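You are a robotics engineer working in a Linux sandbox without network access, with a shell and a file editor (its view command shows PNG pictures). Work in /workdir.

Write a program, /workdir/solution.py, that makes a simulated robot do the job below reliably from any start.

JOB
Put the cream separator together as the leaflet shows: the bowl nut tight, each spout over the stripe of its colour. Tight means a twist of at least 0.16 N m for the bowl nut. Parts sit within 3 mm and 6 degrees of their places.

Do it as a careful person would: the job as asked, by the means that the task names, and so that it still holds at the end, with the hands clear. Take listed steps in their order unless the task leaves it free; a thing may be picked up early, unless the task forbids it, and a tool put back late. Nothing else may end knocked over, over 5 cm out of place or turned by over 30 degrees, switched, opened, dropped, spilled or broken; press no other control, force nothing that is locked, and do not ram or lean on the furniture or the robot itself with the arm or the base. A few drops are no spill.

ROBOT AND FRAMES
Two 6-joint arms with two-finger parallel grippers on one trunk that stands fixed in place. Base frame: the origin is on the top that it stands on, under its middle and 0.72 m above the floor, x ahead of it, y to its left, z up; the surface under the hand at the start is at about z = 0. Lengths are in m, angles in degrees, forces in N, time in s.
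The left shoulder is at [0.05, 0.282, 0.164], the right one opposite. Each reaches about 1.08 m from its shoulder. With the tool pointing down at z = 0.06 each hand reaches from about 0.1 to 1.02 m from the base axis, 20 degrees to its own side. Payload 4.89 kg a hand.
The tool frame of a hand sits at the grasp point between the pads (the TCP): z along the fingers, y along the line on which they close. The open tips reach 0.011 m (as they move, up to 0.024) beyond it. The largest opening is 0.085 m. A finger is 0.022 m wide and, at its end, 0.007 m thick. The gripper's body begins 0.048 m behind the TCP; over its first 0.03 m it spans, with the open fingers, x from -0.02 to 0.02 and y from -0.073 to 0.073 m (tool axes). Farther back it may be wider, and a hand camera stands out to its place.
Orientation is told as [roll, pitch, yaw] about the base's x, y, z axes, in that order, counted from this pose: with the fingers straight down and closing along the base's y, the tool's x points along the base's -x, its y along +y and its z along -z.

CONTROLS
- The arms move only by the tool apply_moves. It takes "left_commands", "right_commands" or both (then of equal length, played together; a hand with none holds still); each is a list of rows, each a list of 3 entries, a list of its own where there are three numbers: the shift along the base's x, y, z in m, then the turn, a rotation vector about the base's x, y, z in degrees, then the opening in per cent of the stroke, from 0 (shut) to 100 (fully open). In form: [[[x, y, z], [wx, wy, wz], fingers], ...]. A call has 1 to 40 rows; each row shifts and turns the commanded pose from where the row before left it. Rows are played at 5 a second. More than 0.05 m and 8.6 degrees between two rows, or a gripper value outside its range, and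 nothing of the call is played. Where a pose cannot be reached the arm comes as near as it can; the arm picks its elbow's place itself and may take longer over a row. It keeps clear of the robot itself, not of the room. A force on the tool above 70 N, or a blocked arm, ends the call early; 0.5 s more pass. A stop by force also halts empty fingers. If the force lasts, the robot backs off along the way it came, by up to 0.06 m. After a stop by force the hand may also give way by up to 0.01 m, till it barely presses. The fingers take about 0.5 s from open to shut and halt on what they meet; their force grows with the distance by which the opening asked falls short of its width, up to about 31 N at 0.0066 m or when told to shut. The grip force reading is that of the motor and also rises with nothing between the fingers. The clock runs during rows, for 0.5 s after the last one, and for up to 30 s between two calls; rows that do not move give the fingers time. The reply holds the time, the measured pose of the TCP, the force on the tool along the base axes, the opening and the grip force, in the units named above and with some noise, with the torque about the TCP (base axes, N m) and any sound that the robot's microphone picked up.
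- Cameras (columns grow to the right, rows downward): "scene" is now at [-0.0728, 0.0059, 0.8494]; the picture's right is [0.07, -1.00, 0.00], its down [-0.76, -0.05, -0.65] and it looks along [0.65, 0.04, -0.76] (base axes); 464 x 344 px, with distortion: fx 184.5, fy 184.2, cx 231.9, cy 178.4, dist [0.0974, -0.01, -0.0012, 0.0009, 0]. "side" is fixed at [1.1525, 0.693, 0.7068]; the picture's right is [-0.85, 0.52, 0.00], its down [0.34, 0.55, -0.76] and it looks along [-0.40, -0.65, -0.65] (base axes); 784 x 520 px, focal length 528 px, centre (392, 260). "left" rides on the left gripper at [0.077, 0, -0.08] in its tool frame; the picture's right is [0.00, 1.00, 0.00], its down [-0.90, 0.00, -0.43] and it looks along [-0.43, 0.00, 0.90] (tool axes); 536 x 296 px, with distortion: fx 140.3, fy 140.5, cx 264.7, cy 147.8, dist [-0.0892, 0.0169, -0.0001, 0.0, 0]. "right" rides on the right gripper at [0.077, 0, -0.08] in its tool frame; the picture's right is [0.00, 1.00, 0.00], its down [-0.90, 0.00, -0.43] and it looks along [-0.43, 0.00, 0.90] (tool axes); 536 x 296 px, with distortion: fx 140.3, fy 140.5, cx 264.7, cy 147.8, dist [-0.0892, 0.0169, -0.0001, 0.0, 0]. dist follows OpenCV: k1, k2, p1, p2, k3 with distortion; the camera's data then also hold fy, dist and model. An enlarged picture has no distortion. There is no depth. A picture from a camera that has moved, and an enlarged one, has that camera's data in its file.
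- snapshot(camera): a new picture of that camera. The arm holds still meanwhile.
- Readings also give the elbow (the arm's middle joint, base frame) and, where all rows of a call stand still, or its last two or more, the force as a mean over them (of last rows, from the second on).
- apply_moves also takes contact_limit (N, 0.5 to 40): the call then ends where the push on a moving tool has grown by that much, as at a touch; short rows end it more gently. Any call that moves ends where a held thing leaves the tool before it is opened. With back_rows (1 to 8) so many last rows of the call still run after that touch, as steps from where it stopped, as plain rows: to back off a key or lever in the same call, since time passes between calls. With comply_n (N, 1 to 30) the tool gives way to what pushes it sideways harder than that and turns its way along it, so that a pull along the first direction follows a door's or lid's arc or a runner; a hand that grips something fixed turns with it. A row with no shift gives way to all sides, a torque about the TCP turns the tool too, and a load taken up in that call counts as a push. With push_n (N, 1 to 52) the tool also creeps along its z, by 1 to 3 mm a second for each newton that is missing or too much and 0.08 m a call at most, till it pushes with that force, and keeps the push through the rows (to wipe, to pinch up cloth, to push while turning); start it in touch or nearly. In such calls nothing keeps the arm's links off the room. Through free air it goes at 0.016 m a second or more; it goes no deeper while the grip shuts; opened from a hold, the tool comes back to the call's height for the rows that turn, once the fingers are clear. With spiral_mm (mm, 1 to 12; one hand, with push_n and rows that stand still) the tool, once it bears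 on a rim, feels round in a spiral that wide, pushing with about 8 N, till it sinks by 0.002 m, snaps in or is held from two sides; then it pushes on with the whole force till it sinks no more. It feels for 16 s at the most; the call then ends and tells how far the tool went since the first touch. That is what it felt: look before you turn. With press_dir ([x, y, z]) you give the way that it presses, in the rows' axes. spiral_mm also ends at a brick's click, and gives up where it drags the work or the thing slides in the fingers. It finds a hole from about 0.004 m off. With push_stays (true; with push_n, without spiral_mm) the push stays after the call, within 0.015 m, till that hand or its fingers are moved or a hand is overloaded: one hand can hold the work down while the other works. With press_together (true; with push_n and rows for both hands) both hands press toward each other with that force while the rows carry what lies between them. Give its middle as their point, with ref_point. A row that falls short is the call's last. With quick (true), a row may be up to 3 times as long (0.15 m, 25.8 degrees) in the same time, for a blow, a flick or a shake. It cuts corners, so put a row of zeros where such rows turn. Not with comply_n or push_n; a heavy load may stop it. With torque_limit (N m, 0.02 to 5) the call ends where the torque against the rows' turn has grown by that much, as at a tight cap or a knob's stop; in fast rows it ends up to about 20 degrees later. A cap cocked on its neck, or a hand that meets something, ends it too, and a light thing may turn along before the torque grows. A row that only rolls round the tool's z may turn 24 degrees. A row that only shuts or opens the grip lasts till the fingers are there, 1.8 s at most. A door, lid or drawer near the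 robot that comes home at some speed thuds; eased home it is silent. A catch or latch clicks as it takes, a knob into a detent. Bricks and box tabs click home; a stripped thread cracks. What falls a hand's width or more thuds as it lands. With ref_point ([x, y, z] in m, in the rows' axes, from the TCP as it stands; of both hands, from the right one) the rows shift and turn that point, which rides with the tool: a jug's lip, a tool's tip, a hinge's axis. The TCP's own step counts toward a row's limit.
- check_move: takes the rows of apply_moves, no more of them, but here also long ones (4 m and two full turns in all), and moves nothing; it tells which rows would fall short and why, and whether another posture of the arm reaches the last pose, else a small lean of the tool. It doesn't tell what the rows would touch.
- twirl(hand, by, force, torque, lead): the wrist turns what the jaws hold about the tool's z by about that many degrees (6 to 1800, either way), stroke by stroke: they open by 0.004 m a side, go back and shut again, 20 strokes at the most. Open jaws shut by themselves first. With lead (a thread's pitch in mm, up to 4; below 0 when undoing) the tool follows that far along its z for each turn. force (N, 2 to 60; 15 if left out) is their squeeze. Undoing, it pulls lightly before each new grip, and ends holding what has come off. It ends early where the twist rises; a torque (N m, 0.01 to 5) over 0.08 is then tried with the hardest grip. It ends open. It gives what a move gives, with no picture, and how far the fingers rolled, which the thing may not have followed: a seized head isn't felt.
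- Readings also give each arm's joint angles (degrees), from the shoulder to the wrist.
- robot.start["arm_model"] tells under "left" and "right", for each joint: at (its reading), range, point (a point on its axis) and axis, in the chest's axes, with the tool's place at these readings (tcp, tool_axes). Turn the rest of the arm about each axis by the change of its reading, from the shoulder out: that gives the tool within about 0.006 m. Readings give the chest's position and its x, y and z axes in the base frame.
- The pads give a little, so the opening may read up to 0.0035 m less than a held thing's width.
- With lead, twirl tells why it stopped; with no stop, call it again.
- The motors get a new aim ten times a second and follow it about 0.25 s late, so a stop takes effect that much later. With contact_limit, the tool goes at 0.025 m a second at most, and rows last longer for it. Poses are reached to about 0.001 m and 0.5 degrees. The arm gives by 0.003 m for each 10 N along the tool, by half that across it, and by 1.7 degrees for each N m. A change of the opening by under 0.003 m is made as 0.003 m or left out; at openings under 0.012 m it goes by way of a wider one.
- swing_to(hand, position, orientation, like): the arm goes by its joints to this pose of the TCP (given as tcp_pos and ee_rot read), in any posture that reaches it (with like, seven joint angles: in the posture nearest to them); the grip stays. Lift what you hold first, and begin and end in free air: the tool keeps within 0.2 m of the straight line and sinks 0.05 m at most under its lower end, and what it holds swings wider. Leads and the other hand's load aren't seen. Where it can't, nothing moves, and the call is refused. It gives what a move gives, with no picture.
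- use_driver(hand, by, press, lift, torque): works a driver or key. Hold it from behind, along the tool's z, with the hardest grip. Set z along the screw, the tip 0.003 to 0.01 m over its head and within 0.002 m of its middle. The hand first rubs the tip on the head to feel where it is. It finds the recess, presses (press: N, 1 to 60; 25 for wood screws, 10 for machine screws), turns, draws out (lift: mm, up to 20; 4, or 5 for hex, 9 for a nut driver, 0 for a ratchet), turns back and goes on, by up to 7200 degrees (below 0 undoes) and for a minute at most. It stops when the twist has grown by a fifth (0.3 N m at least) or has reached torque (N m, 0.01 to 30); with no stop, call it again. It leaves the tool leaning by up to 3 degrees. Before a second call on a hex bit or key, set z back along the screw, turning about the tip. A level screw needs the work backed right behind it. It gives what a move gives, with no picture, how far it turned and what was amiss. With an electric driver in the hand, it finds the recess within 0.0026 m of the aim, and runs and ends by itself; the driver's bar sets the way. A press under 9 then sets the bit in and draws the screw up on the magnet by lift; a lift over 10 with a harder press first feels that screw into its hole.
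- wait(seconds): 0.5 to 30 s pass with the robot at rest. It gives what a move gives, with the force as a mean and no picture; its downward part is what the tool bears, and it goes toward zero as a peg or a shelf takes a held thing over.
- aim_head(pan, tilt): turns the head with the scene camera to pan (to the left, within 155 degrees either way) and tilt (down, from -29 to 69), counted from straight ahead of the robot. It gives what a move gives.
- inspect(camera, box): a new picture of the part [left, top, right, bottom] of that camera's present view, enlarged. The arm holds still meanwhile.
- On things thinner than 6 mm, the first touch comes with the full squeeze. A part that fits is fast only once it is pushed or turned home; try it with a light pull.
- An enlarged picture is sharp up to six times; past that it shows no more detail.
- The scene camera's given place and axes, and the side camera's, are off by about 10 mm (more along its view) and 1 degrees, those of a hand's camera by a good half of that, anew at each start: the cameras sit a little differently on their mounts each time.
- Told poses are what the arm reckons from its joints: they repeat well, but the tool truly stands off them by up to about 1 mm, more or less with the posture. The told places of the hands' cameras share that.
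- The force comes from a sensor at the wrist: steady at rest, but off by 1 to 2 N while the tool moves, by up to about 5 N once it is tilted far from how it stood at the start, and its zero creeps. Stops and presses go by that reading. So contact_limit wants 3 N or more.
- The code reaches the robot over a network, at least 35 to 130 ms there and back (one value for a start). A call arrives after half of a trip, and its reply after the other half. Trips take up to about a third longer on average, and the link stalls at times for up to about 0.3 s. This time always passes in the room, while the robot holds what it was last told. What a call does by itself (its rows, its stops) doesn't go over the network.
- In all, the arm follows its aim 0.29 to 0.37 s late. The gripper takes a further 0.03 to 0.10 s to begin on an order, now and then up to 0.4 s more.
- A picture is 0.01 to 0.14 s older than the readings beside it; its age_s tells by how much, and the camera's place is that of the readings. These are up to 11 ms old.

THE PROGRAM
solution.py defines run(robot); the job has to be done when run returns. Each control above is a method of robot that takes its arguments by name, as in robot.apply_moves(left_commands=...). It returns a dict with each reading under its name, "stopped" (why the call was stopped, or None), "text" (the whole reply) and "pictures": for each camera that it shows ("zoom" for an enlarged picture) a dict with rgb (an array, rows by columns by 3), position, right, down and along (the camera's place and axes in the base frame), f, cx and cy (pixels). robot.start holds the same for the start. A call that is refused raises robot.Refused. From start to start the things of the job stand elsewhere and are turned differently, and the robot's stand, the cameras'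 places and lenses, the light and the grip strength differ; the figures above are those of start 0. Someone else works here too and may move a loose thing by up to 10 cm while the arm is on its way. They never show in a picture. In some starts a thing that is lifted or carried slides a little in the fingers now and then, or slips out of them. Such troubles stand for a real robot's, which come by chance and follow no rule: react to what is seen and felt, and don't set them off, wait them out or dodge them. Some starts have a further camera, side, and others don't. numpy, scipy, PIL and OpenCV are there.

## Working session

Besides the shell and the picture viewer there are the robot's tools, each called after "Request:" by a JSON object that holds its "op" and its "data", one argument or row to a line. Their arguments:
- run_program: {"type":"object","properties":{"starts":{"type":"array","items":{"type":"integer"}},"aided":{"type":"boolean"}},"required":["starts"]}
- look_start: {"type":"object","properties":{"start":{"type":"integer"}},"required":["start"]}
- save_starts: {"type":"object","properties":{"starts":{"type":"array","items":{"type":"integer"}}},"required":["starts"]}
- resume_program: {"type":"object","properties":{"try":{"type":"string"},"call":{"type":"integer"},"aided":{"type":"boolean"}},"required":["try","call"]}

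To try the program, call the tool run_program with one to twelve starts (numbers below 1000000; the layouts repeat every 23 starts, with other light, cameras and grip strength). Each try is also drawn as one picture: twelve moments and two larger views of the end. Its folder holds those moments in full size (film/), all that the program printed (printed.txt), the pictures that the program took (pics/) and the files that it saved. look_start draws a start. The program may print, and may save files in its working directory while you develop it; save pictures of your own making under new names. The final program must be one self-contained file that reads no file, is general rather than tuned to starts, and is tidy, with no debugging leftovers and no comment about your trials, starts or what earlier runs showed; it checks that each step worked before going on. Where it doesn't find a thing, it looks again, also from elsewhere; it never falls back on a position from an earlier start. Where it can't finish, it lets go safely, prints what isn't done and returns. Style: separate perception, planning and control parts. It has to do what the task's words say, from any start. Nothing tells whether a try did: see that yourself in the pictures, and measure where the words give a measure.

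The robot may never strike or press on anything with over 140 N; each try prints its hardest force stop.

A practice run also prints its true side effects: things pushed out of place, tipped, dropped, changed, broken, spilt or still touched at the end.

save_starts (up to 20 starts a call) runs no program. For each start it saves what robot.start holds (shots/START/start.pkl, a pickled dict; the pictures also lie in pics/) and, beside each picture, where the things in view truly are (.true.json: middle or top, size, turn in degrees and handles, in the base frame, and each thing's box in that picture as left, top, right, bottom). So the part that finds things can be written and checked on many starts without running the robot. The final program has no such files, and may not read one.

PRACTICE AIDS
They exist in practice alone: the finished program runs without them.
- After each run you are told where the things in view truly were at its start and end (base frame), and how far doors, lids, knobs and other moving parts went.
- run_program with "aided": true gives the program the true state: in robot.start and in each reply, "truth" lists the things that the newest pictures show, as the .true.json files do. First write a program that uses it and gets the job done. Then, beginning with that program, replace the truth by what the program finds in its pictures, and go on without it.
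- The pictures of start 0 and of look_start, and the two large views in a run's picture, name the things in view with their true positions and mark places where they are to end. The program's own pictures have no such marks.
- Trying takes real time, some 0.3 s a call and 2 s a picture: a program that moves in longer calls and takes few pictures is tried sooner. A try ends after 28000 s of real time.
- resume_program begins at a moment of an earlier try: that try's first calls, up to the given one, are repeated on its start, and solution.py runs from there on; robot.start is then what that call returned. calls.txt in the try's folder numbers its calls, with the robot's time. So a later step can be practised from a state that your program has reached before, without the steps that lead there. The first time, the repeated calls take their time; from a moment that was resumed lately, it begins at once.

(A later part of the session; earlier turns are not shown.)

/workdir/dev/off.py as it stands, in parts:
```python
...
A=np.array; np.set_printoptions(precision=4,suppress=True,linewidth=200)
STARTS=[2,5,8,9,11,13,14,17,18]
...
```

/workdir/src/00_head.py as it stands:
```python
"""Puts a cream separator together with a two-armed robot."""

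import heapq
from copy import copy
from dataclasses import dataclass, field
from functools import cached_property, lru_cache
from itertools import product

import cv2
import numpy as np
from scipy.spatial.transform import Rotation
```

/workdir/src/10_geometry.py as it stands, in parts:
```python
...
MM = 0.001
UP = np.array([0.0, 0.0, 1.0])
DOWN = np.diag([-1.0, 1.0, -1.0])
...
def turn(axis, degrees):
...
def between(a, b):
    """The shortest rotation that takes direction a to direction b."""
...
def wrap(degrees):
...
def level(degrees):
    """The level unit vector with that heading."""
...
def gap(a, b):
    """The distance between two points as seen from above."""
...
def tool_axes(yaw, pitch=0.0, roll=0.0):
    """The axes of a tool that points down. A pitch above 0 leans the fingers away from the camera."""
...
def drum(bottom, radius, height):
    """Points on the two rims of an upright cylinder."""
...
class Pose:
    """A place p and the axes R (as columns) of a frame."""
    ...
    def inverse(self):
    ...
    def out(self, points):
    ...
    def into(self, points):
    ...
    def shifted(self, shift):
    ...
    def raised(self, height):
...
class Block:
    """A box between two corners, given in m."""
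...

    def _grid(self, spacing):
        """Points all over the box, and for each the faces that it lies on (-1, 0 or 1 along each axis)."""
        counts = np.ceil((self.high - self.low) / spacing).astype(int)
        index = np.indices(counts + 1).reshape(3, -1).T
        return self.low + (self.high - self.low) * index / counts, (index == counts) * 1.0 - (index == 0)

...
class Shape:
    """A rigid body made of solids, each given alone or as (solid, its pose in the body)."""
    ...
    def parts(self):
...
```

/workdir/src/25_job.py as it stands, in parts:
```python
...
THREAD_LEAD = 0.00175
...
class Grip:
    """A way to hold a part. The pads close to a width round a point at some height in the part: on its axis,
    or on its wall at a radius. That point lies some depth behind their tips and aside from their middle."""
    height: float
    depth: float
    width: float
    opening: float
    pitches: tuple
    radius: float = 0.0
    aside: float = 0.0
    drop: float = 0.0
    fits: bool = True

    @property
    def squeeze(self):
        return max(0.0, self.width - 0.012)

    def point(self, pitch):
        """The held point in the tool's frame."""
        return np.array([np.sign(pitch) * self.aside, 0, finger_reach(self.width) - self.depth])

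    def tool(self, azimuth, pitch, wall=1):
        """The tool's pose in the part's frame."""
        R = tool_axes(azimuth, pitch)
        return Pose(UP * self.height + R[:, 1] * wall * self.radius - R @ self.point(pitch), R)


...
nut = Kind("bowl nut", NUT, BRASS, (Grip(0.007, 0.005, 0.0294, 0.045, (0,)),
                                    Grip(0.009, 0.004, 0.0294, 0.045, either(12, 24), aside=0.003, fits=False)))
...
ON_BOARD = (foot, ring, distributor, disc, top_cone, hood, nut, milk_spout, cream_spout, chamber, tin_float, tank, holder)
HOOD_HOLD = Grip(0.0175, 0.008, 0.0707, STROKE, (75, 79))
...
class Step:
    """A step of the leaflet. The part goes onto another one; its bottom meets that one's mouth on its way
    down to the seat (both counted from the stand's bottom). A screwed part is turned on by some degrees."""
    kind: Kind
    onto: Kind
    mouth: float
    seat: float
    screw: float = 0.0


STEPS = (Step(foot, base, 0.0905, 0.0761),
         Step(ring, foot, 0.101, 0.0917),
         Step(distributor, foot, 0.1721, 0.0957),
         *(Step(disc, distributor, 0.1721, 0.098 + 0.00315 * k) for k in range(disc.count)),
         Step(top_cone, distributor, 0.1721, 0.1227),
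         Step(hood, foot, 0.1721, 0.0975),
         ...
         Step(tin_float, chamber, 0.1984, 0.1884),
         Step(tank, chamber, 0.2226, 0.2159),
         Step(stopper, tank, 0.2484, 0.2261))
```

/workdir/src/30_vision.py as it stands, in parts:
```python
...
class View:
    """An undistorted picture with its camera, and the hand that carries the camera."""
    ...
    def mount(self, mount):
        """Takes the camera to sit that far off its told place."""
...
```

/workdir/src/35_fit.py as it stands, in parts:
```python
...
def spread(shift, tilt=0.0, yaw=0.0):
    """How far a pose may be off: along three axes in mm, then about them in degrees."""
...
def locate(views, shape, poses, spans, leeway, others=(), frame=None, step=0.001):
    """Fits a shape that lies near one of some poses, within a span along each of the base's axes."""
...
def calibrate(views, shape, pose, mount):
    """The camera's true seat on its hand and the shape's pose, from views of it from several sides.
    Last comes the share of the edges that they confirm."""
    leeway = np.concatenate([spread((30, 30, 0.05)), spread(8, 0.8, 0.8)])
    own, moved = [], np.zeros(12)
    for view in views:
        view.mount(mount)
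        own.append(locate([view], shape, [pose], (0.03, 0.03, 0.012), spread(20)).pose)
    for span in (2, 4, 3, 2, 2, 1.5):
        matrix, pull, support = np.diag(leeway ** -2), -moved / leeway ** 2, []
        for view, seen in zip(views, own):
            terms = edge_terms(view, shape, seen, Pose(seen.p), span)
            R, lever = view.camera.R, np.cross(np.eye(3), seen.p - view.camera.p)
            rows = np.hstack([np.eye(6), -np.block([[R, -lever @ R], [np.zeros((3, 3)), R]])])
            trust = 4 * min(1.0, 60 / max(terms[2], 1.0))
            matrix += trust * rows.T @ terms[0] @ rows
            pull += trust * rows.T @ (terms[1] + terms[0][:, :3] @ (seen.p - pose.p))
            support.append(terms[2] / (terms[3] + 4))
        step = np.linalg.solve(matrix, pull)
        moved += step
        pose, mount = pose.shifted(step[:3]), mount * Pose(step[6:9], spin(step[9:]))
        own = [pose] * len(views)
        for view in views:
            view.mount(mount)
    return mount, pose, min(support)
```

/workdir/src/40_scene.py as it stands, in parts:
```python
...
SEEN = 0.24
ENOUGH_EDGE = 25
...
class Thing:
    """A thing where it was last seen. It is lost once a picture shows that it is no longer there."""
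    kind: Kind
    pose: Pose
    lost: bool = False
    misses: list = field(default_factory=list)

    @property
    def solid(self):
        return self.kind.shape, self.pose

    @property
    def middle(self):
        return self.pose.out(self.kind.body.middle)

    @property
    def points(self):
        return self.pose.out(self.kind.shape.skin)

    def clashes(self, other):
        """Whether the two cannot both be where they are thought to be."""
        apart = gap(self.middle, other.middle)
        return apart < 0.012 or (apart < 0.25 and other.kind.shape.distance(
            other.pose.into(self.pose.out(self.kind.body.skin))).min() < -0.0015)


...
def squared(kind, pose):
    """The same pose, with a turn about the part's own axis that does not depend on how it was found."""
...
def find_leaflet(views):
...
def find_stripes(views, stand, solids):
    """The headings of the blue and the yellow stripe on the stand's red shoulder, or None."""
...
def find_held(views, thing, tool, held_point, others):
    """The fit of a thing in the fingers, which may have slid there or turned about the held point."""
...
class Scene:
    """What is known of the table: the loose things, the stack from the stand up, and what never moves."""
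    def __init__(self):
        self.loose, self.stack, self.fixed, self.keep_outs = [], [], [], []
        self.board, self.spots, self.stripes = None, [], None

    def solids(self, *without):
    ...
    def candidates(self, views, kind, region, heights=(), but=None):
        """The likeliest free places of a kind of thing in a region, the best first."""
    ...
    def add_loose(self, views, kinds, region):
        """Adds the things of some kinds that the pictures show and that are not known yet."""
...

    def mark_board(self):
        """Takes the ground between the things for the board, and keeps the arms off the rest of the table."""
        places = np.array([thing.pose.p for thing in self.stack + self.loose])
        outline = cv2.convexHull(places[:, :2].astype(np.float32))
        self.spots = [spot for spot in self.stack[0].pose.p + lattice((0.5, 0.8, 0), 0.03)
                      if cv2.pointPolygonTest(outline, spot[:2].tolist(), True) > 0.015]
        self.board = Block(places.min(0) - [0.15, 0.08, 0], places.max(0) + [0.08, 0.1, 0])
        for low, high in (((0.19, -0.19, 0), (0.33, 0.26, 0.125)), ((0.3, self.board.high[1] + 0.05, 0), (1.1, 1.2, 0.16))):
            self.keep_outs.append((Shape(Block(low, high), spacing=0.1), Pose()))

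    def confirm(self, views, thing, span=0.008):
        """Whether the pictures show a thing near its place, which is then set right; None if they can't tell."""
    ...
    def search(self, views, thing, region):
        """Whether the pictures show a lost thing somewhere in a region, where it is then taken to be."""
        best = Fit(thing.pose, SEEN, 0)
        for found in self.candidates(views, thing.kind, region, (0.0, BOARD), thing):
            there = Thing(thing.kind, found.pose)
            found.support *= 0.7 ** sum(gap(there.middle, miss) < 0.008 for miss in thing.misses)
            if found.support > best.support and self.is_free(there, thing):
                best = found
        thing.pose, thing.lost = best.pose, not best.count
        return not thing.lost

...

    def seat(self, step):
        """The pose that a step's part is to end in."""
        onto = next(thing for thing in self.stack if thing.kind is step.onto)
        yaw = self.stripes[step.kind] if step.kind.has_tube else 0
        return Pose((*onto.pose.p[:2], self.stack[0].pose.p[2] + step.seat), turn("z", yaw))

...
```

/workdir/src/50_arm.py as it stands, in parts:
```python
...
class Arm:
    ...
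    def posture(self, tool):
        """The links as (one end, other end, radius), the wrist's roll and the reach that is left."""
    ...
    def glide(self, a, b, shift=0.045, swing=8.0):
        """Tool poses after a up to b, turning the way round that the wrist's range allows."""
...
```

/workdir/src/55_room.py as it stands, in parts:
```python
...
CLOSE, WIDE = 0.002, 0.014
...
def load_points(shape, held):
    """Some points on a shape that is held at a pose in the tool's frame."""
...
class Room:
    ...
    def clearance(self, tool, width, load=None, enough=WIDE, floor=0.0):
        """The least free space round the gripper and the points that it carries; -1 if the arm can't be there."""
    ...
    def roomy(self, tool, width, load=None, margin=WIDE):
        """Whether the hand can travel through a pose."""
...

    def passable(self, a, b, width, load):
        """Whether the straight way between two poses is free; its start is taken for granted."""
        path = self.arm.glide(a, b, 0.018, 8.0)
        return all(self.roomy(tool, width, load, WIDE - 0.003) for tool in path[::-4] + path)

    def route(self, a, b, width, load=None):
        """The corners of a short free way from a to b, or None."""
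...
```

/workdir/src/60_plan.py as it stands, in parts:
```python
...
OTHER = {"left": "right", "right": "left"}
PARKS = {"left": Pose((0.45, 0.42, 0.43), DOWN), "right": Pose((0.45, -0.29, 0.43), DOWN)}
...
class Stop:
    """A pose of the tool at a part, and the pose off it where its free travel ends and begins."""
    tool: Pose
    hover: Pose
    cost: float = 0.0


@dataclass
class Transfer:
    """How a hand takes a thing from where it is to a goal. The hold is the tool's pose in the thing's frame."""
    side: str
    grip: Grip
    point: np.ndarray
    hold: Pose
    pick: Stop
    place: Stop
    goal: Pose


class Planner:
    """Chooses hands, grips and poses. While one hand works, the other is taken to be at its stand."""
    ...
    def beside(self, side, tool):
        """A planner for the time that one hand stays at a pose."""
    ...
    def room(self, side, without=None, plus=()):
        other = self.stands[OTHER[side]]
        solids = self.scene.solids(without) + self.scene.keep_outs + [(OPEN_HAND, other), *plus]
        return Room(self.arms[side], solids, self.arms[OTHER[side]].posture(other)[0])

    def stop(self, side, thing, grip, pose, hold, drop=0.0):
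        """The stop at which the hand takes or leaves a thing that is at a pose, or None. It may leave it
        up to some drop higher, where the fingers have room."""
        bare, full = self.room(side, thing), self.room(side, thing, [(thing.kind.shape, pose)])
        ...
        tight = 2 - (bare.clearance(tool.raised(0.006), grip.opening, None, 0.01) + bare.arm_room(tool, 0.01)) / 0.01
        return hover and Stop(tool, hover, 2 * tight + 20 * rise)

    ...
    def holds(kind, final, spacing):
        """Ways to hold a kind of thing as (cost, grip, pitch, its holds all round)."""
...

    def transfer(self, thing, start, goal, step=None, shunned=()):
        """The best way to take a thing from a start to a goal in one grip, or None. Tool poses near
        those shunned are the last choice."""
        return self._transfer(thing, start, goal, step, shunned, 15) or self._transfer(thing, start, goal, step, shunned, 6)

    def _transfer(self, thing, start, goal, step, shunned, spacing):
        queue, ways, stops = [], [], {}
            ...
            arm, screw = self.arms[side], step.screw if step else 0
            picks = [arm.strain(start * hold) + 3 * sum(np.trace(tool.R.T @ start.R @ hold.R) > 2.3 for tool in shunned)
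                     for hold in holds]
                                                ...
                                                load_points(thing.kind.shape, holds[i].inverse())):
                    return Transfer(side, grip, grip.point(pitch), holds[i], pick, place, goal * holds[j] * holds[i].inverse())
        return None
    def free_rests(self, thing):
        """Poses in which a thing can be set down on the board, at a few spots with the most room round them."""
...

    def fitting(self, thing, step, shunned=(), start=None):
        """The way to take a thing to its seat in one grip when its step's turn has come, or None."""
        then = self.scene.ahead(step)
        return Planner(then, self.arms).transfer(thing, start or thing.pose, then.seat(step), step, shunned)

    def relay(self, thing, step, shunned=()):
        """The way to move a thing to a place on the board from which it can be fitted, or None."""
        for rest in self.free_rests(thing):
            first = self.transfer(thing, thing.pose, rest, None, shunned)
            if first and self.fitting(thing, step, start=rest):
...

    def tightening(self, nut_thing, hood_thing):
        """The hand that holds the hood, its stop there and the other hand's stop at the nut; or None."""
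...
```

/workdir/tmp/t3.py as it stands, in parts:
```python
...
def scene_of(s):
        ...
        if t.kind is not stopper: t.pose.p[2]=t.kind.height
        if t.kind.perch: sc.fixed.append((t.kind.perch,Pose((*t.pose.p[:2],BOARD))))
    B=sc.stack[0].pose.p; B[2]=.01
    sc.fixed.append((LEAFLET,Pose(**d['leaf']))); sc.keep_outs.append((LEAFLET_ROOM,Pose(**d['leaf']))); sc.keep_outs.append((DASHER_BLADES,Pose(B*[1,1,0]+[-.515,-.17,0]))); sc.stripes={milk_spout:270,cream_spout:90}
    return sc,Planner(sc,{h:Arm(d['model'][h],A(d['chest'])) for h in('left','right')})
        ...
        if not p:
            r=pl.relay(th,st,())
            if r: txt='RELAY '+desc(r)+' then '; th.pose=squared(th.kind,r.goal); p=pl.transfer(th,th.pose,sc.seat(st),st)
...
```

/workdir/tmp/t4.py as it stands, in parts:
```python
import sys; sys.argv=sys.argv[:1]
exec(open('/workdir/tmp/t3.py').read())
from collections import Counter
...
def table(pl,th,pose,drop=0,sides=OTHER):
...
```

```bash
cd /workdir && cat > src/70_hand.py <<'E'
# --------------------------------------------------------------------------- control: one hand

TOUCH = 4.0


class Trouble(Exception):
    """Something went otherwise than planned."""


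class Hand:
    """An arm with its gripper and camera. While it holds a thing, held is that thing's pose in the tool's frame."""

    def __init__(self, robot, side, readings):
        self.robot, self.side, self.readings = robot, side, readings
        self.arm = Arm(readings["arm_model"][side], np.array(readings["chest position"]))
        self.lens = readings["pictures"][side]
        self.told_camera = self.pose.inverse() * View(self.lens).told
        self.mount, self.opening = Pose(), STROKE
        self.thing = self.held = self.way = None

    def reading(self, name):
        return np.array(self.readings[f"{self.side}_{name}"])

    @property
    def pose(self):
        turned = Rotation.from_euler("xyz", self.reading("ee_rot"), degrees=True).as_matrix()
        return Pose(self.reading("tcp_pos"), turned @ DOWN)

    @property
    def width(self):
        return float(self.reading("gripper_width"))

    @property
    def load(self):
        return load_points(self.thing.kind.shape, self.held) if self.thing else None

    def call(self, control, **arguments):
        try:
            reply = getattr(self.robot, control)(**arguments)
        except self.robot.Refused as refusal:
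            raise Trouble(f"the robot refused {control}: {refusal}") from refusal
        self.readings.update(reply)
        if self.thing:
            self.thing.pose = self.pose * self.held
        return reply

    def play(self, path, **limits):
        """Moves through the poses of a path, one to a row. Returns whether a limit ended it."""
        poses = [self.pose, *path]
        rows = [[(b.p - a.p).tolist(), Rotation.from_matrix(b.R @ a.R.T).as_rotvec(degrees=True).tolist(),
                 100 * self.opening / STROKE] for a, b in zip(poses, poses[1:])]
        for first in range(0, len(rows), 40):
            reply = self.call("apply_moves", **{f"{self.side}_commands": rows[first:first + 40]}, **limits)
            if self.thing and not self.grips(self.way.grip, 0.005):
                self.thing.lost, self.thing = True, None
                raise Trouble("it slipped out of the fingers")
            if reply["stopped"] and limits and "asked" in reply["stopped"]:
                return True
            if reply["stopped"] or "out of reach" in reply["text"]:
                raise Trouble(f"the {self.side} arm stopped short: {reply['stopped'] or 'out of reach'}")
        return False

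    def path(self, goals, step, pause):
        """The poses along straight lines from goal to goal, with some rows at rest at each corner."""
        path = [self.pose]
        for goal in goals:
            path += path[-1:] * pause * (len(path) > 1) + self.arm.glide(path[-1], goal, step)
        return path[1:] + path[-1:]

    def go(self, *goals, step=0.045):
        self.play(self.path(goals, step, 2))

    def feel(self, *goals):
        """Moves slowly, and returns whether it touched something on its way."""
        return self.play(self.path(goals, 0.005, 1), contact_limit=TOUCH)

    def rise(self, height):
        self.go(self.pose.raised(height), step=0.02)

    def roll(self, degrees, lead=0.0, step=20, **limits):
        """Turns about the upright, rising by a lead for each turn. Returns whether a limit ended it."""
        start, count = self.pose, int(np.ceil(abs(degrees) / step))
        path = [Pose(start.p + UP * lead * turned / 360, turn("z", turned) @ start.R)
                for turned in np.linspace(0, degrees, count + 1)[1:]]
        return self.play(path, **limits)

    def fingers(self, opening):
        if opening != self.opening:
            self.opening = opening
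            self.play([self.pose])

    def grips(self, grip, tolerance=0.003):
        """Whether the fingers stand as they do on a part in that grip."""
        return max(0.0015, grip.width - tolerance - 0.001) < self.width < grip.width + tolerance

    def twist(self):
        """The torque with which the tool is turned back about the upright."""
        return float(np.mean([self.call("wait", seconds=0.5)[f"{self.side}_moment"][2] for _ in range(3)]))

    def pictures(self, *groups):
        """An enlarged picture of each group of points that is in the camera's view."""
        views = []
        for points in groups:
            q = (self.pose * self.told_camera * self.mount).into(points)
            flat, (k1, k2) = q[:, :2] / np.maximum(q[:, 2:], 0.02), self.lens.get("dist", (0, 0))[:2]
            square = np.minimum((flat ** 2).sum(1, keepdims=True), 5)
            uv = flat * (1 + k1 * square + k2 * square ** 2) * self.lens["f"] + [self.lens["cx"], self.lens["cy"]]
            size = np.shape(self.lens["rgb"])[1::-1]
            low, high = np.clip(uv.min(0) - 5, 0, size), np.clip(uv.max(0) + 6, 0, size)
            if (high - low).min() >= 10 and q[:, 2].max() > 0.02:
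                reply = self.call("inspect", camera=self.side, box=[int(x) for x in (*low, *high)])
                views.append(View(reply["pictures"]["zoom"], self.mount, self.pose, self.width))
        return views
E
cat > src/75_crew.py <<'E'
# --------------------------------------------------------------------------- control: travelling and looking

SHOULDER_LOOKOUTS = (Pose((0.34, -0.15, 0.38), tool_axes(-100, 12)), Pose((0.36, -0.2, 0.36), tool_axes(-60, 0)))
LEAFLET_LOOKOUTS = (Pose((0.62, -0.28, 0.38), tool_axes(165, 15)), Pose((0.68, -0.22, 0.36), tool_axes(150, 20)))
BY_SHOULDER = Block((0.14, -0.42, 0.1), (0.30, -0.1, 0.16))
BY_LEAFLET = Block((0.35, -0.75, 0), (0.7, 0.1, 0.28))
TABLE = Block((0.46, -0.68, 0), (1.04, 0.55, 0.05))
STRIPS = (("right", -0.30, -0.44), ("right", -0.12, -0.12), ("left", 0.06, 0.06), ("left", 0.33, 0.33))
TILES = ((0.64, 0.34, 5, (0.62, 0.80)), (0.84, 0.30, 20, (0.90,)))
CALIBRATION = ((0, 0.27), (-120, 0.17), (0, 0.16), (120, 0.17), (160, 0.25))


class Crew:
    """The two hands on their ways through free space."""

    def __init__(self, robot, scene):
        readings = dict(robot.start)
        self.hands = {side: Hand(robot, side, readings) for side in OTHER}
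        self.planner = Planner(scene, {side: hand.arm for side, hand in self.hands.items()})

    def travel(self, hand, goal, opening=None):
        """Takes a hand to a pose, or as low over it as there is room. Returns whether there was a way."""
        other = self.hands[OTHER[hand.side]]
        room, load = self.planner.beside(other.side, other.pose).room(hand.side, hand.thing), hand.load
        width = opening or hand.width
        start, end = room.above(hand.pose, {hand.width, width}, load), room.above(goal, {width}, load)
        corners = start and end and room.route(start, end, width, load)
        if not corners:
            return False
        if start.p[2] > hand.pose.p[2]:
            hand.go(start, step=0.02)
        hand.fingers(opening or hand.opening)
        hand.go(*corners)
        return True

    def is_parked(self, side):
        return np.linalg.norm(self.hands[side].pose.p - PARKS[side].p) < 0.005

    def park(self, side):
        return self.is_parked(side) or self.travel(self.hands[side], PARKS[side])

    def bring(self, side, goal, opening=STROKE):
        """Parks the other hand and takes this one to a pose. Returns whether there was a way."""
        return self.park(OTHER[side]) and self.travel(self.hands[side], goal, opening)


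class Scout:
    """Takes the pictures that keep the scene up to date."""

    def __init__(self, crew, scene):
        self.crew, self.scene = crew, scene

    def views_from(self, side, lookout, *groups):
        return self.crew.hands[side].pictures(*groups) if self.crew.bring(side, lookout) else []

    def views_of(self, points, target, distance, turned, sides=OTHER):
        """A picture of some points, by the hand that looks down best on a target; none if neither gets there."""
        offers = []
        for side in sides:
            vantage = self.crew.planner.room(side).vantage(self.crew.hands[side].told_camera, target, distance, turned)
            if vantage:
                offers.append((vantage[1] + 15 * self.crew.is_parked(side), side, vantage[0]))
        views = (self.views_from(side, tool, points) for _, side, tool in sorted(offers))
        return next(filter(None, views), [])

    def survey(self, offset=0.0):
        """Pictures of the whole table, for each hand."""
        views = {side: [] for side in OTHER}
        for (side, y, strip), (x, z, pitch, tiles) in product(STRIPS, TILES):
            groups = [Block((tile - 0.11, strip - 0.19, 0), (tile + 0.11, strip + 0.19, 0.05)).corners for tile in tiles]
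            views[side] += self.views_from(side, Pose((x, y + offset, z), tool_axes(0, pitch)), *groups)
        return views

    def find_furniture(self):
        """Finds what stands in the right arm's way, and returns the pictures of the dasher and of the leaflet."""
        dasher_views, leaflet_views = [], []
        for lookout in SHOULDER_LOOKOUTS:
            dasher_views += self.views_from("right", lookout, BY_SHOULDER.corners)
            if self.scene.mark_dasher(dasher_views, BY_SHOULDER):
                dasher_views += self.crew.hands["right"].pictures(self.scene.furniture[DASHER_BLADES].out(DASHER.skin))
                break
        for lookout in LEAFLET_LOOKOUTS:
            leaflet_views += self.views_from("right", lookout, BY_LEAFLET.corners)
            if self.scene.mark_leaflet(leaflet_views):
                return dasher_views, leaflet_views
        raise Trouble("the leaflet does not stand in sight, and may lie on the parts")

    def calibrate(self, hand):
        """Finds how a hand's camera sits, from pictures of the stand; returns those."""
        stand, views = self.scene.stack[0], []
        points = drum(stand.pose.p - UP * 0.005, 0.085, 0.09)
        for turned, distance in CALIBRATION:
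            views += self.views_of(points, stand.pose.p + UP * 0.07, distance, turned, [hand.side])
        if len(views) < 3:
            raise Trouble(f"the {hand.side} hand cannot look at the stand from all sides")
        hand.mount, stand.pose = calibrate(views, BASE, stand.pose, hand.mount)
        return views

    def take_stock(self):
        """Finds the furniture, the stand with its stripes, and the parts."""
        scene, hands = self.scene, self.crew.hands
        for hand in hands.values():
            hand.rise(0.39 - hand.pose.p[2])
        dasher_views, leaflet_views = self.find_furniture()
        views = {side: [] for side in OTHER}
        for offset in (0.0, 0.05):
            views = {side: views[side] + more for side, more in self.survey(offset).items()}
            if scene.mark_stand(views["left"] + views["right"], TABLE):
                break
        else:
            raise Trouble("the stand is not in sight")
        close = self.calibrate(hands["left"]) + self.calibrate(hands["right"])
        for side, group in (*views.items(), ("right", dasher_views + leaflet_views)):
            for view in group:
                view.mount(hands[side].mount)
        scene.mark_dasher(dasher_views, BY_SHOULDER)
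        scene.mark_leaflet(leaflet_views)
        scene.add_loose(views["left"] + views["right"], ON_BOARD, TABLE)
        scene.mark_board()
        scene.add_loose(views["left"] + views["right"], [stopper], scene.board)
        scene.stripes = find_stripes(close, scene.stack[0].pose, scene.solids())
        for turned in (60, -60, 150):
            if not scene.stripes:
                close += self.views_of(scene.stack[0].points, scene.stack[0].middle, 0.2, turned)
                scene.stripes = find_stripes(close, scene.stack[0].pose, scene.solids())
        if not scene.stripes:
            raise Trouble("the stripes on the stand cannot be made out")

    def find(self, thing):
        """Looks for a lost thing: round its last place from several sides, then all over the table."""
        spot, views = thing.middle * [1, 1, 0], []
        near = Block(spot - [0.14, 0.14, 0], spot + [0.14, 0.14, 0.05])
        for turned in (0, 120, -120):
            views += self.views_of(near.corners, spot, 0.3, turned)
            if len(views) > 1 and self.scene.search(views, thing, near):
                return
        self.scene.search(sum(self.survey().values(), views), thing, TABLE)

    def part(self, step):
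        """The thing that a step is to be done with; it is looked for if its place is not known."""
        if not self.scene.part(step):
            self.scene.add_loose(sum(self.survey(0.05).values(), []), [step.kind], TABLE)
        thing = self.scene.part(step)
        if thing and thing.lost:
            self.find(thing)
        if not thing or thing.lost:
            raise Trouble("it is not in sight")
        return thing

    def check(self, hand, thing):
        """Sets a thing's place right by a close picture; it must still be there."""
        if self.scene.confirm(hand.pictures(thing.points), thing) is False:
            thing.lost = True
            raise Trouble(f"the {thing.kind.name} is not where it was")

    def check_round(self, hand, thing):
        """Makes sure, from where a hand is, that the things round a thing have not been moved."""
        views = hand.pictures(drum(thing.middle * [1, 1, 0], 0.18, 0.05))
        for other in self.scene.loose:
            if other is not thing and not other.lost and gap(other.middle, thing.middle) < 0.19:
                place = other.pose
                if self.scene.confirm(views, other) is False and self.scene.confirm(hand.pictures(other.points), other) is False:
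                    other.lost = True
                    self.find(other)
                    raise Trouble(f"the {other.kind.name} has been moved")
                if gap(other.pose.p, place.p) < 0.004:
                    other.pose = place
E
cat > src/80_fitter.py <<'E'
# --------------------------------------------------------------------------- control: fitting the parts

NUDGES = [np.zeros(3)] + [level(degrees) * far for far, first in ((0.0012, 0), (0.0024, 30))
                          for degrees in np.array([0, 180, 120, 300, 240, 60]) + first]
OVER_MOUTH = 0.006
SNUG, TIGHT, WELL_TIGHT = 0.07, 0.19, 0.23


class Fitter:
    """Picks parts up, sets them in their places and tightens the nut."""

    def __init__(self, crew, scout, scene):
        self.crew, self.scout, self.scene, self.planner = crew, scout, scene, crew.planner

    def bring(self, side, goal, opening):
        if not self.crew.bring(side, goal, opening):
            raise Trouble(f"the {side} hand has no free way")
        return self.crew.hands[side]

    @staticmethod
    def lower(hand, tool):
        """Brings a hand over a pose and down to it; returns whether it touched something."""
        over = Pose((*tool.p[:2], max(tool.p[2], hand.pose.p[2])), tool.R)
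        return hand.feel(over, tool) if hand.pose.apart(over) > 0.001 else hand.feel(tool)

    def grasp(self, hand, tool, grip):
        """Lowers the open hand to a pose and shuts it on what should be there."""
        if self.lower(hand, tool) and hand.pose.p[2] > tool.p[2] + 0.002:
            raise Trouble("the fingers met something on their way")
        hand.fingers(grip.squeeze)
        if not hand.grips(grip):
            width = hand.width
            hand.fingers(grip.opening)
            raise Trouble(f"the fingers shut to {width / MM:.0f} mm, not to {grip.width / MM:.0f} mm")

    def pick(self, thing, way):
        hand, planned = self.bring(way.side, way.pick.hover, way.grip.opening), thing.pose
        self.scout.check(hand, thing)
        self.scout.check_round(hand, thing)
        if planned.apart(thing.pose) > 0.004 and not self.planner.stop(way.side, thing, way.grip, thing.pose, way.hold):
            raise Trouble("it stands otherwise than it seemed to")
        hover, tool = hand.pose.p[2], thing.pose * way.hold
        over = tool.raised(max(0.02, thing.points[:, 2].max() - tool.out(way.point)[2] + way.grip.depth + 0.008))
        if hover > over.p[2] + 0.02:
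            if self.lower(hand, over):
                raise Trouble("the hand met something on its way")
            self.scout.check(hand, thing)
        try:
            self.grasp(hand, thing.pose * way.hold, way.grip)
        except Trouble:
            thing.misses.append(hand.pose)
            raise
        hand.thing, hand.held, hand.way = thing, way.hold.inverse(), way
        hand.rise(hover - hand.pose.p[2])
        return hand

    def goal(self, way):
        return Pose(self.scene.seat(way.step).p, way.goal.R) if way.step else way.goal

    def sight_stack(self, hand, step, views=()):
        mouth = self.scene.seat(step).raised(step.mouth - step.seat).p
        views = [*views, *hand.pictures(drum(mouth - UP * 0.03, 0.03 if step.onto is foot else 0.05, 0.03))]
        self.scene.sight_stack(views, mouth, [thing.solid for thing in self.scene.loose])

    def sight_load(self, hand):
        """Sets right by a picture how the thing sits in the fingers, and returns that picture."""
        views = hand.pictures(hand.thing.points)
        found = find_held(views, hand.thing, hand.pose, hand.way.point, self.scene.solids(hand.thing))
        if found.support > SEEN and found.count > ENOUGH_EDGE:
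            hand.held, hand.thing.pose = hand.pose.inverse() * found.pose, found.pose
        return views

    def aim(self, hand, way):
        """The tool's pose that has the held thing at its goal, and how far over that it has to let go."""
        goal, R = self.goal(way), way.place.tool.R
        R = between((R @ hand.held.R)[:, 2], goal.axis) @ R
        if hand.thing.kind.has_tube:
            R = turn("z", wrap(goal.yaw - Pose(R=R @ hand.held.R).yaw)) @ R
        tool = Pose(goal.p - R @ hand.held.p, R)
        room = self.planner.room(hand.side, hand.thing)
        for drop in np.arange(way.place.drop, 1.5 * way.grip.drop + 1e-6, 0.002):
            if room.clearance(tool.raised(drop), way.grip.opening, None, CLOSE, -0.004) > -0.001:
                return tool, drop
        raise Trouble("it has slid too far in the fingers")

    def line_up(self, hand, way, height):
        """Brings the held thing to a height over its goal, till the pictures show it there."""
        for look in range(5):
            views = self.sight_load(hand)
            if look and way.step and not way.step.blind:
                self.sight_stack(hand, way.step, views)
            tool, drop = self.aim(hand, way)
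            tool = tool.raised(max(height, drop + 0.002))
            if look and hand.pose.apart(tool) < 0.0025:
                return
            if self.lower(hand, tool):
                hand.rise(0.01)
        raise Trouble("it cannot be lined up with its place")

    def place(self, hand, way):
        """Carries the held thing to its goal, lets it down there and lets go."""
        if not self.crew.travel(hand, way.place.hover):
            raise Trouble("there is no free way to carry it")
        hover = hand.pose.p[2]
        height = OVER_MOUTH + (way.step.mouth - way.step.seat if way.step else 0.015)
        for nudge in NUDGES:
            self.line_up(hand, way, height)
            tool, drop = self.aim(hand, way)
            touched = self.lower(hand, tool.shifted(nudge).raised(drop or -0.004))
            if not touched or hand.pose.p[2] < tool.p[2] + drop + 0.003:
                break
            hand.rise(tool.p[2] + height - hand.pose.p[2] + 0.001)
        else:
            raise Trouble("it does not go into its place")
        if way.step and way.step.screw:
            hand.roll(-way.step.screw, THREAD_LEAD, torque_limit=SNUG)
        thing, hand.thing = hand.thing, None
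        hand.fingers(way.grip.opening)
        thing.pose = squared(thing.kind, self.goal(way))
        hand.rise(max(0.02, hover - hand.pose.p[2]))

    def verify(self, hand, thing, step):
        """Makes sure by pictures that a thing sits on its seat, and counts it to the stack."""
        seat = self.scene.seat(step)
        points = seat.out(thing.kind.shape.skin)
        points = np.vstack([points, points + UP * 0.01])
        views = hand.pictures(points)
        for turned in (90, -90, None):
            if self.scene.take_seat(views, thing, seat):
                return
            if turned:
                thing.pose = seat
                views += self.scout.views_of(points, seat.out(thing.kind.shape.middle), 0.22, turned)
        raise Trouble("it does not sit right")

    def move(self, thing, way):
        if way.step and way.step.blind:
            self.sight_stack(self.bring(way.side, way.place.tool.raised(0.04), way.grip.opening), way.step)
        hand = self.pick(thing, way)
        self.place(hand, way)
        if way.step:
            self.verify(hand, thing, way.step)

    def let_go(self):
        """Frees both hands; what one of them carries is set down on the board."""
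        for hand in self.crew.hands.values():
            if hand.thing:
                way = self.planner.refuge(hand.thing, hand.way)
                if not way:
                    raise Trouble("there is no place to set it down")
                self.place(hand, way)
            elif hand.opening < hand.width - 0.002:
                hand.fingers(min(STROKE, hand.width + 0.015))

    def screw(self, hand, tool):
        """Turns the nut down stroke by stroke till it is tight. Returns the torque that it reached."""
        grip, end, run = nut.grips[0], hand.arm.roll_range - 10, 0.0
        for _ in range(14):
            hand.roll(end - hand.arm.posture(hand.pose)[1], step=23)
            rest = hand.twist() if run is None else 0.0
            self.grasp(hand, Pose(tool.p, hand.pose.R), grip)
            if run is None:
                return self.torque_up(hand, rest)
            snug = hand.roll(-2 * end, THREAD_LEAD, torque_limit=SNUG)
            tool, run = Pose((*tool.p[:2], hand.pose.p[2])), None if snug else 0.0
            hand.fingers(grip.width + 0.009)
        raise Trouble("the nut turns without getting tight")

    @staticmethod
    def torque_up(hand, rest):
        twist = 0.0
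        for _ in range(24):
            hand.roll(-12, THREAD_LEAD)
            twist = max(twist, hand.twist() - rest)
            if twist > WELL_TIGHT:
                break
        return twist

    def tighten(self):
        """One hand holds the bowl by its hood while the other turns the nut tight."""
        hood_thing, nut_thing = self.scene.stack[-2:]
        plan = self.planner.tightening(nut_thing, hood_thing)
        if not plan:
            raise Trouble("there is no room to hold the bowl")
        side, hold, turning = plan
        holder = self.bring(side, hold.hover, STROKE)
        self.grasp(holder, hold.tool, HOOD_HOLD)
        turner = self.crew.hands[OTHER[side]]
        if not self.crew.travel(turner, turning.hover, nut.grips[0].opening):
            raise Trouble("there is no free way to the nut")
        twist = self.screw(turner, turning.tool)
        nut_thing.pose = nut_thing.pose.raised(turner.pose.p[2] - turning.tool.p[2])
        turner.fingers(nut.grips[0].opening)
        turner.rise(0.04)
        self.crew.park(turner.side)
        holder.fingers(STROKE)
        holder.go(hold.hover, step=0.02)
        if twist < TIGHT:
            raise Trouble(f"the nut reached only {twist:.2f} N m")
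E
cat > src/90_job.py <<'E'
# --------------------------------------------------------------------------- the job

ATTEMPTS = 7


class Job:
    """Works through the leaflet's steps, and tries anew whatever goes wrong."""

    def __init__(self, robot):
        self.scene = Scene()
        self.crew = Crew(robot, self.scene)
        self.scout = Scout(self.crew, self.scene)
        self.fitter = Fitter(self.crew, self.scout, self.scene)
        self.tight = False

    def insist(self, task, action):
        """Repeats an action till it says that the task is done."""
        for _ in range(ATTEMPTS):
            try:
                self.fitter.let_go()
                if action():
                    return
            except Trouble as trouble:
                print(f"{task}: {trouble}")
        raise Trouble(f"{task} failed again and again")

    def fetch_ahead(self, step):
        """Moves a later part to a better place, if the growing stack is about to put it out of reach."""
        planner = self.crew.planner
        for later in STEPS[STEPS.index(step) + 1:] if self.tight else ():
            thing = self.scene.part(later)
            if thing and not thing.lost and not planner.fitting(thing, later):
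                way = planner.relay(thing, later)
                if way:
                    self.fitter.move(thing, way)

    def fit(self, step):
        """Fits a step's part, or else moves it to where it can be taken up for that."""
        self.fetch_ahead(step)
        thing, planner = self.scout.part(step), self.crew.planner
        way = planner.fitting(thing, step) or planner.relay(thing, step)
        if not way:
            thing.lost = True
            raise Trouble("no hand can take it from where it is")
        self.fitter.move(thing, way)
        return way.step

    def tighten(self):
        self.fitter.tighten()
        self.tight = True
        return True

    def assemble(self):
        if not self.scene.stack:
            self.scout.take_stock()
        while len(self.scene.stack) <= len(STEPS):
            step = STEPS[len(self.scene.stack) - 1]
            if self.scene.stack[-1].kind is nut and not self.tight:
                self.insist("tightening the nut", self.tighten)
            else:
                self.insist(f"fitting the {step.kind.name}", lambda: self.fit(step))

    def withdraw(self):
        try:
            self.fitter.let_go()
            for side in OTHER:
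                self.crew.park(side)
        except Trouble as trouble:
            print(f"withdrawing the hands: {trouble}")

    def report(self):
        undone = [step.kind.name for step in STEPS[max(len(self.scene.stack) - 1, 0):]]
        if undone:
            print("Not fitted:", ", ".join(undone) + "." * self.tight or "; the nut is not tight.")
        else:
            print("The separator is together.")


def run(robot):
    job = Job(robot)
    try:
        job.assemble()
    except Trouble as trouble:
        print(f"Giving up: {trouble}")
    job.withdraw()
    job.report()
E
python3 - <<'E'
p='/workdir/src/10_geometry.py'; s=open(p).read()
s=s.replace('''    @property
    def axis(self):''','''    def apart(self, other):
        """How far two poses differ: their distance, and that of a turn on a lever of 50 mm."""
        return np.linalg.norm(self.p - other.p) + 0.05 * Rotation.from_matrix(self.R.T @ other.R).magnitude()

    @property
    def axis(self):''')
s=s.replace('''    def _grid(self, spacing):''','''    @property
    def corners(self):
        return np.array(list(product(*zip(self.low, self.high))))

    def _grid(self, spacing):''')
open(p,'w').write(s)

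p='/workdir/src/25_job.py'; s=open(p).read()
s=s.replace('''    down to the seat (both counted from the stand's bottom). A screwed part is turned on by some degrees."""''','''    down to the seat (both counted from the stand's bottom). A screwed part is turned on by some degrees.
    A step is blind if the part hides the mouth from the hand's camera."""''')
s=s.replace('    screw: float = 0.0\n','    screw: float = 0.0\n    blind: bool = False\n').replace('0.2226, 0.2159)','0.2226, 0.2159, blind=True)')
open(p,'w').write(s)

p='/workdir/src/35_fit.py'; s=open(p).read()
s=s.replace('''from views of it from several sides.
    Last comes the share of the edges that they confirm."""''','''from views of it from several sides."""''')
s=s.replace('matrix, pull, support = np.diag(leeway ** -2), -moved / leeway ** 2, []','matrix, pull = np.diag(leeway ** -2), -moved / leeway ** 2')
s=s.replace("            support.append(terms[2] / (terms[3] + 4))\n","").replace('return mount, pose, min(support)','return mount, pose')
open(p,'w').write(s)

p='/workdir/src/40_scene.py'; s=open(p).read()
s=s.replace('''    """A thing where it was last seen. It is lost once a picture shows that it is no longer there."""''','''    """A thing where it was last seen. It is lost once a picture shows that it is no longer there.
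    Its misses are the tool's poses in grips that failed."""''')
s=s.replace('''        self.loose, self.stack, self.fixed, self.keep_outs = [], [], [], []
''','''        self.loose, self.stack, self.perches, self.furniture = [], [], [], {}
''').replace('self.fixed','self.perches')
s=s.replace("self.keep_outs.append((Shape(Block(low, high), spacing=0.1), Pose()))","self.furniture[Shape(Block(low, high), spacing=0.1)] = Pose()")
s=s.replace('''    def mark_board(self):''','''    def mark_stand(self, views, region):
        """Whether the pictures show the stand, which then begins the stack."""
        self.stack = [Thing(base, found.pose) for found in self.candidates(views, base, region)[:1] if found.support > 1.3 * SEEN]
        return bool(self.stack)

    def mark_dasher(self, views, region):
        """Whether the pictures show the dasher in a region."""
        found = [found for found in self.candidates(views, dasher, region)[:1] if found.support > SEEN]
        if found:
            self.furniture[DASHER_BLADES] = found[0].pose
        return bool(found)

    def mark_leaflet(self, views):
        """Whether the pictures show the leaflet standing."""
        found = views and find_leaflet(views)
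        if found and found.support > SEEN:
            self.furniture[LEAFLET_ROOM] = found.pose
        return LEAFLET_ROOM in self.furniture

    def mark_board(self):''')
s=s.replace('sum(gap(there.middle, miss) < 0.008 for miss in thing.misses)','sum(gap(there.middle, miss.p) < 0.03 for miss in thing.misses)')
s=s.replace('''    def seat(self, step):''','''    def take_seat(self, views, thing, seat):
        """Whether the pictures show a thing on its seat; it then joins the stack. Else it is taken to be
        where they show it, or lost."""
        kind = thing.kind
        found = locate(views, kind.shape, [seat.raised(0.007)], (0.002, 0.002, 0.009),
                       spread((1.2, 1.2, 4), 4, 4 * kind.has_tube), self.solids(thing))
        pose, height = squared(kind, found.pose), found.pose.p[2] - seat.p[2]
        thing.lost = found.support < SEEN or height < -0.0025
        thing.pose = seat if thing.lost else pose
        if thing.lost or height > 0.002 or gap(pose.p, seat.p) > 0.0025 or pose.tilt > 3.5 or abs(wrap(pose.yaw - seat.yaw)) > 3.5:
            return False
        thing.pose = Pose(seat.p, turn("z", pose.yaw))
        self.loose.remove(thing)
        self.stack.append(thing)
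        return True

    def seat(self, step):''')
open(p,'w').write(s)

p='/workdir/src/55_room.py'; s=open(p).read()
s=s.replace('''    def passable(self''','''    def above(self, tool, widths, load):
        """The lowest pose at or over a pose through which the hand can travel with its fingers at these widths."""
        poses = (tool.raised(rise) for rise in np.arange(0, 0.25, 0.008))
        return next((at for at in poses if all(self.roomy(at, width, load, WIDE - 0.002) for width in widths)), None)

    def passable(self''')
open(p,'w').write(s)

p='/workdir/src/60_plan.py'; s=open(p).read()
s=s.replace('''    """A pose of the tool at a part, and the pose off it where its free travel ends and begins."""
    tool: Pose
    hover: Pose
''','''    """A pose of the tool at a part, and the pose off it where its free travel ends and begins.
    The part has some drop left from there."""
    tool: Pose
    hover: Pose
    drop: float = 0.0
''').replace('Stop(tool, hover, 2 * tight','Stop(tool, hover, rise, 2 * tight')
s=s.replace('''    """How a hand takes a thing from where it is to a goal. The hold is the tool's pose in the thing's frame."""''','''    """How a hand takes a thing from a start to a goal, which is a step's seat if a step is given.
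    The hold is the tool's pose in the thing's frame."""''')
s=s.replace('''    place: Stop
    goal: Pose
''','''    place: Stop
    start: Pose
    goal: Pose
    step: Step
''')
s=s.replace("self.scene.keep_outs + [(OPEN_HAND, other), *plus]","[*self.scene.furniture.items(), (OPEN_HAND, other), *plus]")
s=s.replace('''    def transfer(self, thing, start, goal, step=None, shunned=()):
        """The best way to take a thing from a start to a goal in one grip, or None. Tool poses near
        those shunned are the last choice."""
        return self._transfer(thing, start, goal, step, shunned, 15) or self._transfer(thing, start, goal, step, shunned, 6)

    def _transfer(self, thing, start, goal, step, shunned, spacing):''','''    def transfer(self, thing, start, goal, step=None):
        """The best way to take a thing from a start to a goal in one grip, or None. Grips like those
        that have missed are the last choice."""
        return self._transfer(thing, start, goal, step, 15) or self._transfer(thing, start, goal, step, 6)

    def _transfer(self, thing, start, goal, step, spacing):''')
s=s.replace('for tool in shunned)','for tool in thing.misses)')
s=s.replace('return Transfer(side, grip, grip.point(pitch), holds[i], pick, place, goal * holds[j] * holds[i].inverse())','''turned = goal * holds[j] * holds[i].inverse()
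                    return Transfer(side, grip, grip.point(pitch), holds[i], pick, place, start, turned, step)''')
s=s.replace('def fitting(self, thing, step, shunned=(), start=None)','def fitting(self, thing, step, start=None)').replace('then.seat(step), step, shunned)','then.seat(step), step)')
s=s.replace('def relay(self, thing, step, shunned=()):','def relay(self, thing, step):').replace('rest, None, shunned)','rest)')
s=s.replace('''    def tightening(self''','''    def refuge(self, thing, way):
        """The way to set down a thing that is held: where it was taken from, or else elsewhere on the board."""
        origin = [way.start] * (way.start.p[2] < 0.04)
        for rest, turned in product([*origin, *self.free_rests(thing)], (0, 45, -45, 90, -90, 135, -135, 180)):
            goal = rest if thing.kind.has_tube else rest * Pose(R=turn("z", turned))
            place = self.stop(way.side, thing, way.grip, goal, way.hold, way.grip.drop)
            if place:
                return replace(way, place=place, goal=goal, step=None)
        return None

    def tightening(self''')
open(p,'w').write(s)
p='/workdir/src/00_head.py'; s=open(p).read()
s=s.replace('dataclass, field','dataclass, field, replace')
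open(p,'w').write(s)
p='/workdir/tmp/t3.py'; s=open(p).read()
s=s.replace("sc.fixed.append((LEAFLET,Pose(**d['leaf']))); sc.keep_outs.append((LEAFLET_ROOM,Pose(**d['leaf']))); sc.keep_outs.append((DASHER_BLADES,Pose(B*[1,1,0]+[-.515,-.17,0])))","sc.furniture[LEAFLET_ROOM]=Pose(**d['leaf']); sc.furniture[DASHER_BLADES]=Pose(B*[1,1,0]+[-.515,-.17,0])").replace('sc.fixed','sc.perches').replace('pl.relay(th,st,())','pl.relay(th,st)')
open(p,'w').write(s)
E
cat > tmp/t5.py <<'E'
exec(open('/workdir/dev/off.py').read())
for s in STARTS:
    d=load(s); V=d['views']('leaf'); a=find_leaflet(V); V[0].mount(Pose()); b=find_leaflet(V); o=[]
    for h in OTHER:
        C=d['views']('cal',h); old=C[0].told.inverse()*C[0].camera; t=time.time(); m,p=calibrate(C,BASE,Pose(A(d['B'])+[.012,-.008,0]),Pose()); o.append((np.round((old.inverse()*m).p*1000,1),np.round((p.p-d['B'])*1000,1),round(time.time()-t,1)))
    print(s,round(a.support,2),round(b.support,2),np.round(a.pose.p-b.pose.p,3),o)
E
python3 tmp/t5.py
```

```text
2 0.66 0.85 [ 0.004 -0.002 -0.006] [(array([-0.1,  0. ,  0. ]), array([-0.4, -0.1, -0. ]), 0.6), (array([-0., -0., -0.]), array([ 0.2, -0.2, -0. ]), 0.6)]
5 0.71 0.43 [0.043 0.009 0.005] [(array([-0., -0.,  0.]), array([ 0.4, -0.1, -0. ]), 0.6), (array([0., 0., 0.]), array([ 0.6, -0.3, -0. ]), 0.6)]
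8 0.64 0.7 [ 0.005 -0.011 -0.001] [(array([ 0., -0.,  0.]), array([ 0.4,  0.1, -0. ]), 0.6), (array([-0., -0.,  0.]), array([ 0.1,  1. , -0. ]), 0.5)]
9 0.64 0.6 [ 0.011 -0.009 -0.001] [(array([ 0.,  0., -0.]), array([-0.8,  0.4, -0. ]), 0.6), (array([-0.,  0.,  0.]), array([-1.1,  1.6,  0. ]), 0.6)]
11 0.64 0.53 [0.027 0.033 0.   ] [(array([0., 0., 0.]), array([ 0. , -0.1, -0. ]), 0.6), (array([-0., -0., -0.]), array([-1.1, -0.3,  0. ]), 0.5)]
13 0.66 0.73 [ 0.002 -0.011  0.004] [(array([ 0., -0.,  0.]), array([0.2, 0. , 0. ]), 0.5), (array([ 0., -0.,  0.]), array([ 1. , -0.3,  0. ]), 0.5)]
14 0.78 0.78 [0.005 0.002 0.008] [(array([-0.,  0., -0.]), array([-0.1,  0.5, -0. ]), 0.5), (array([ 0.,  0., -0.]), array([-0.6,  1.1, -0. ]), 0.5)]
17 0.86 0.73 [0.003 0.007 0.01 ] [(array([ 0.,  0., -0.]), array([ 0.4, -0. ,  0. ]), 0.5), (array([ 0., -0., -0.]), array([-0.2,  0.6, -0. ]), 0.5)]
18 0.65 0.52 [ 0.024 -0.009 -0.003] [(array([-0.,  0., -0.]), array([0.1, 0.3, 0. ]), 0.5), (array([ 0.1,  0. , -0. ]), array([-1.1,  0.4,  0. ]), 0.5)]
```

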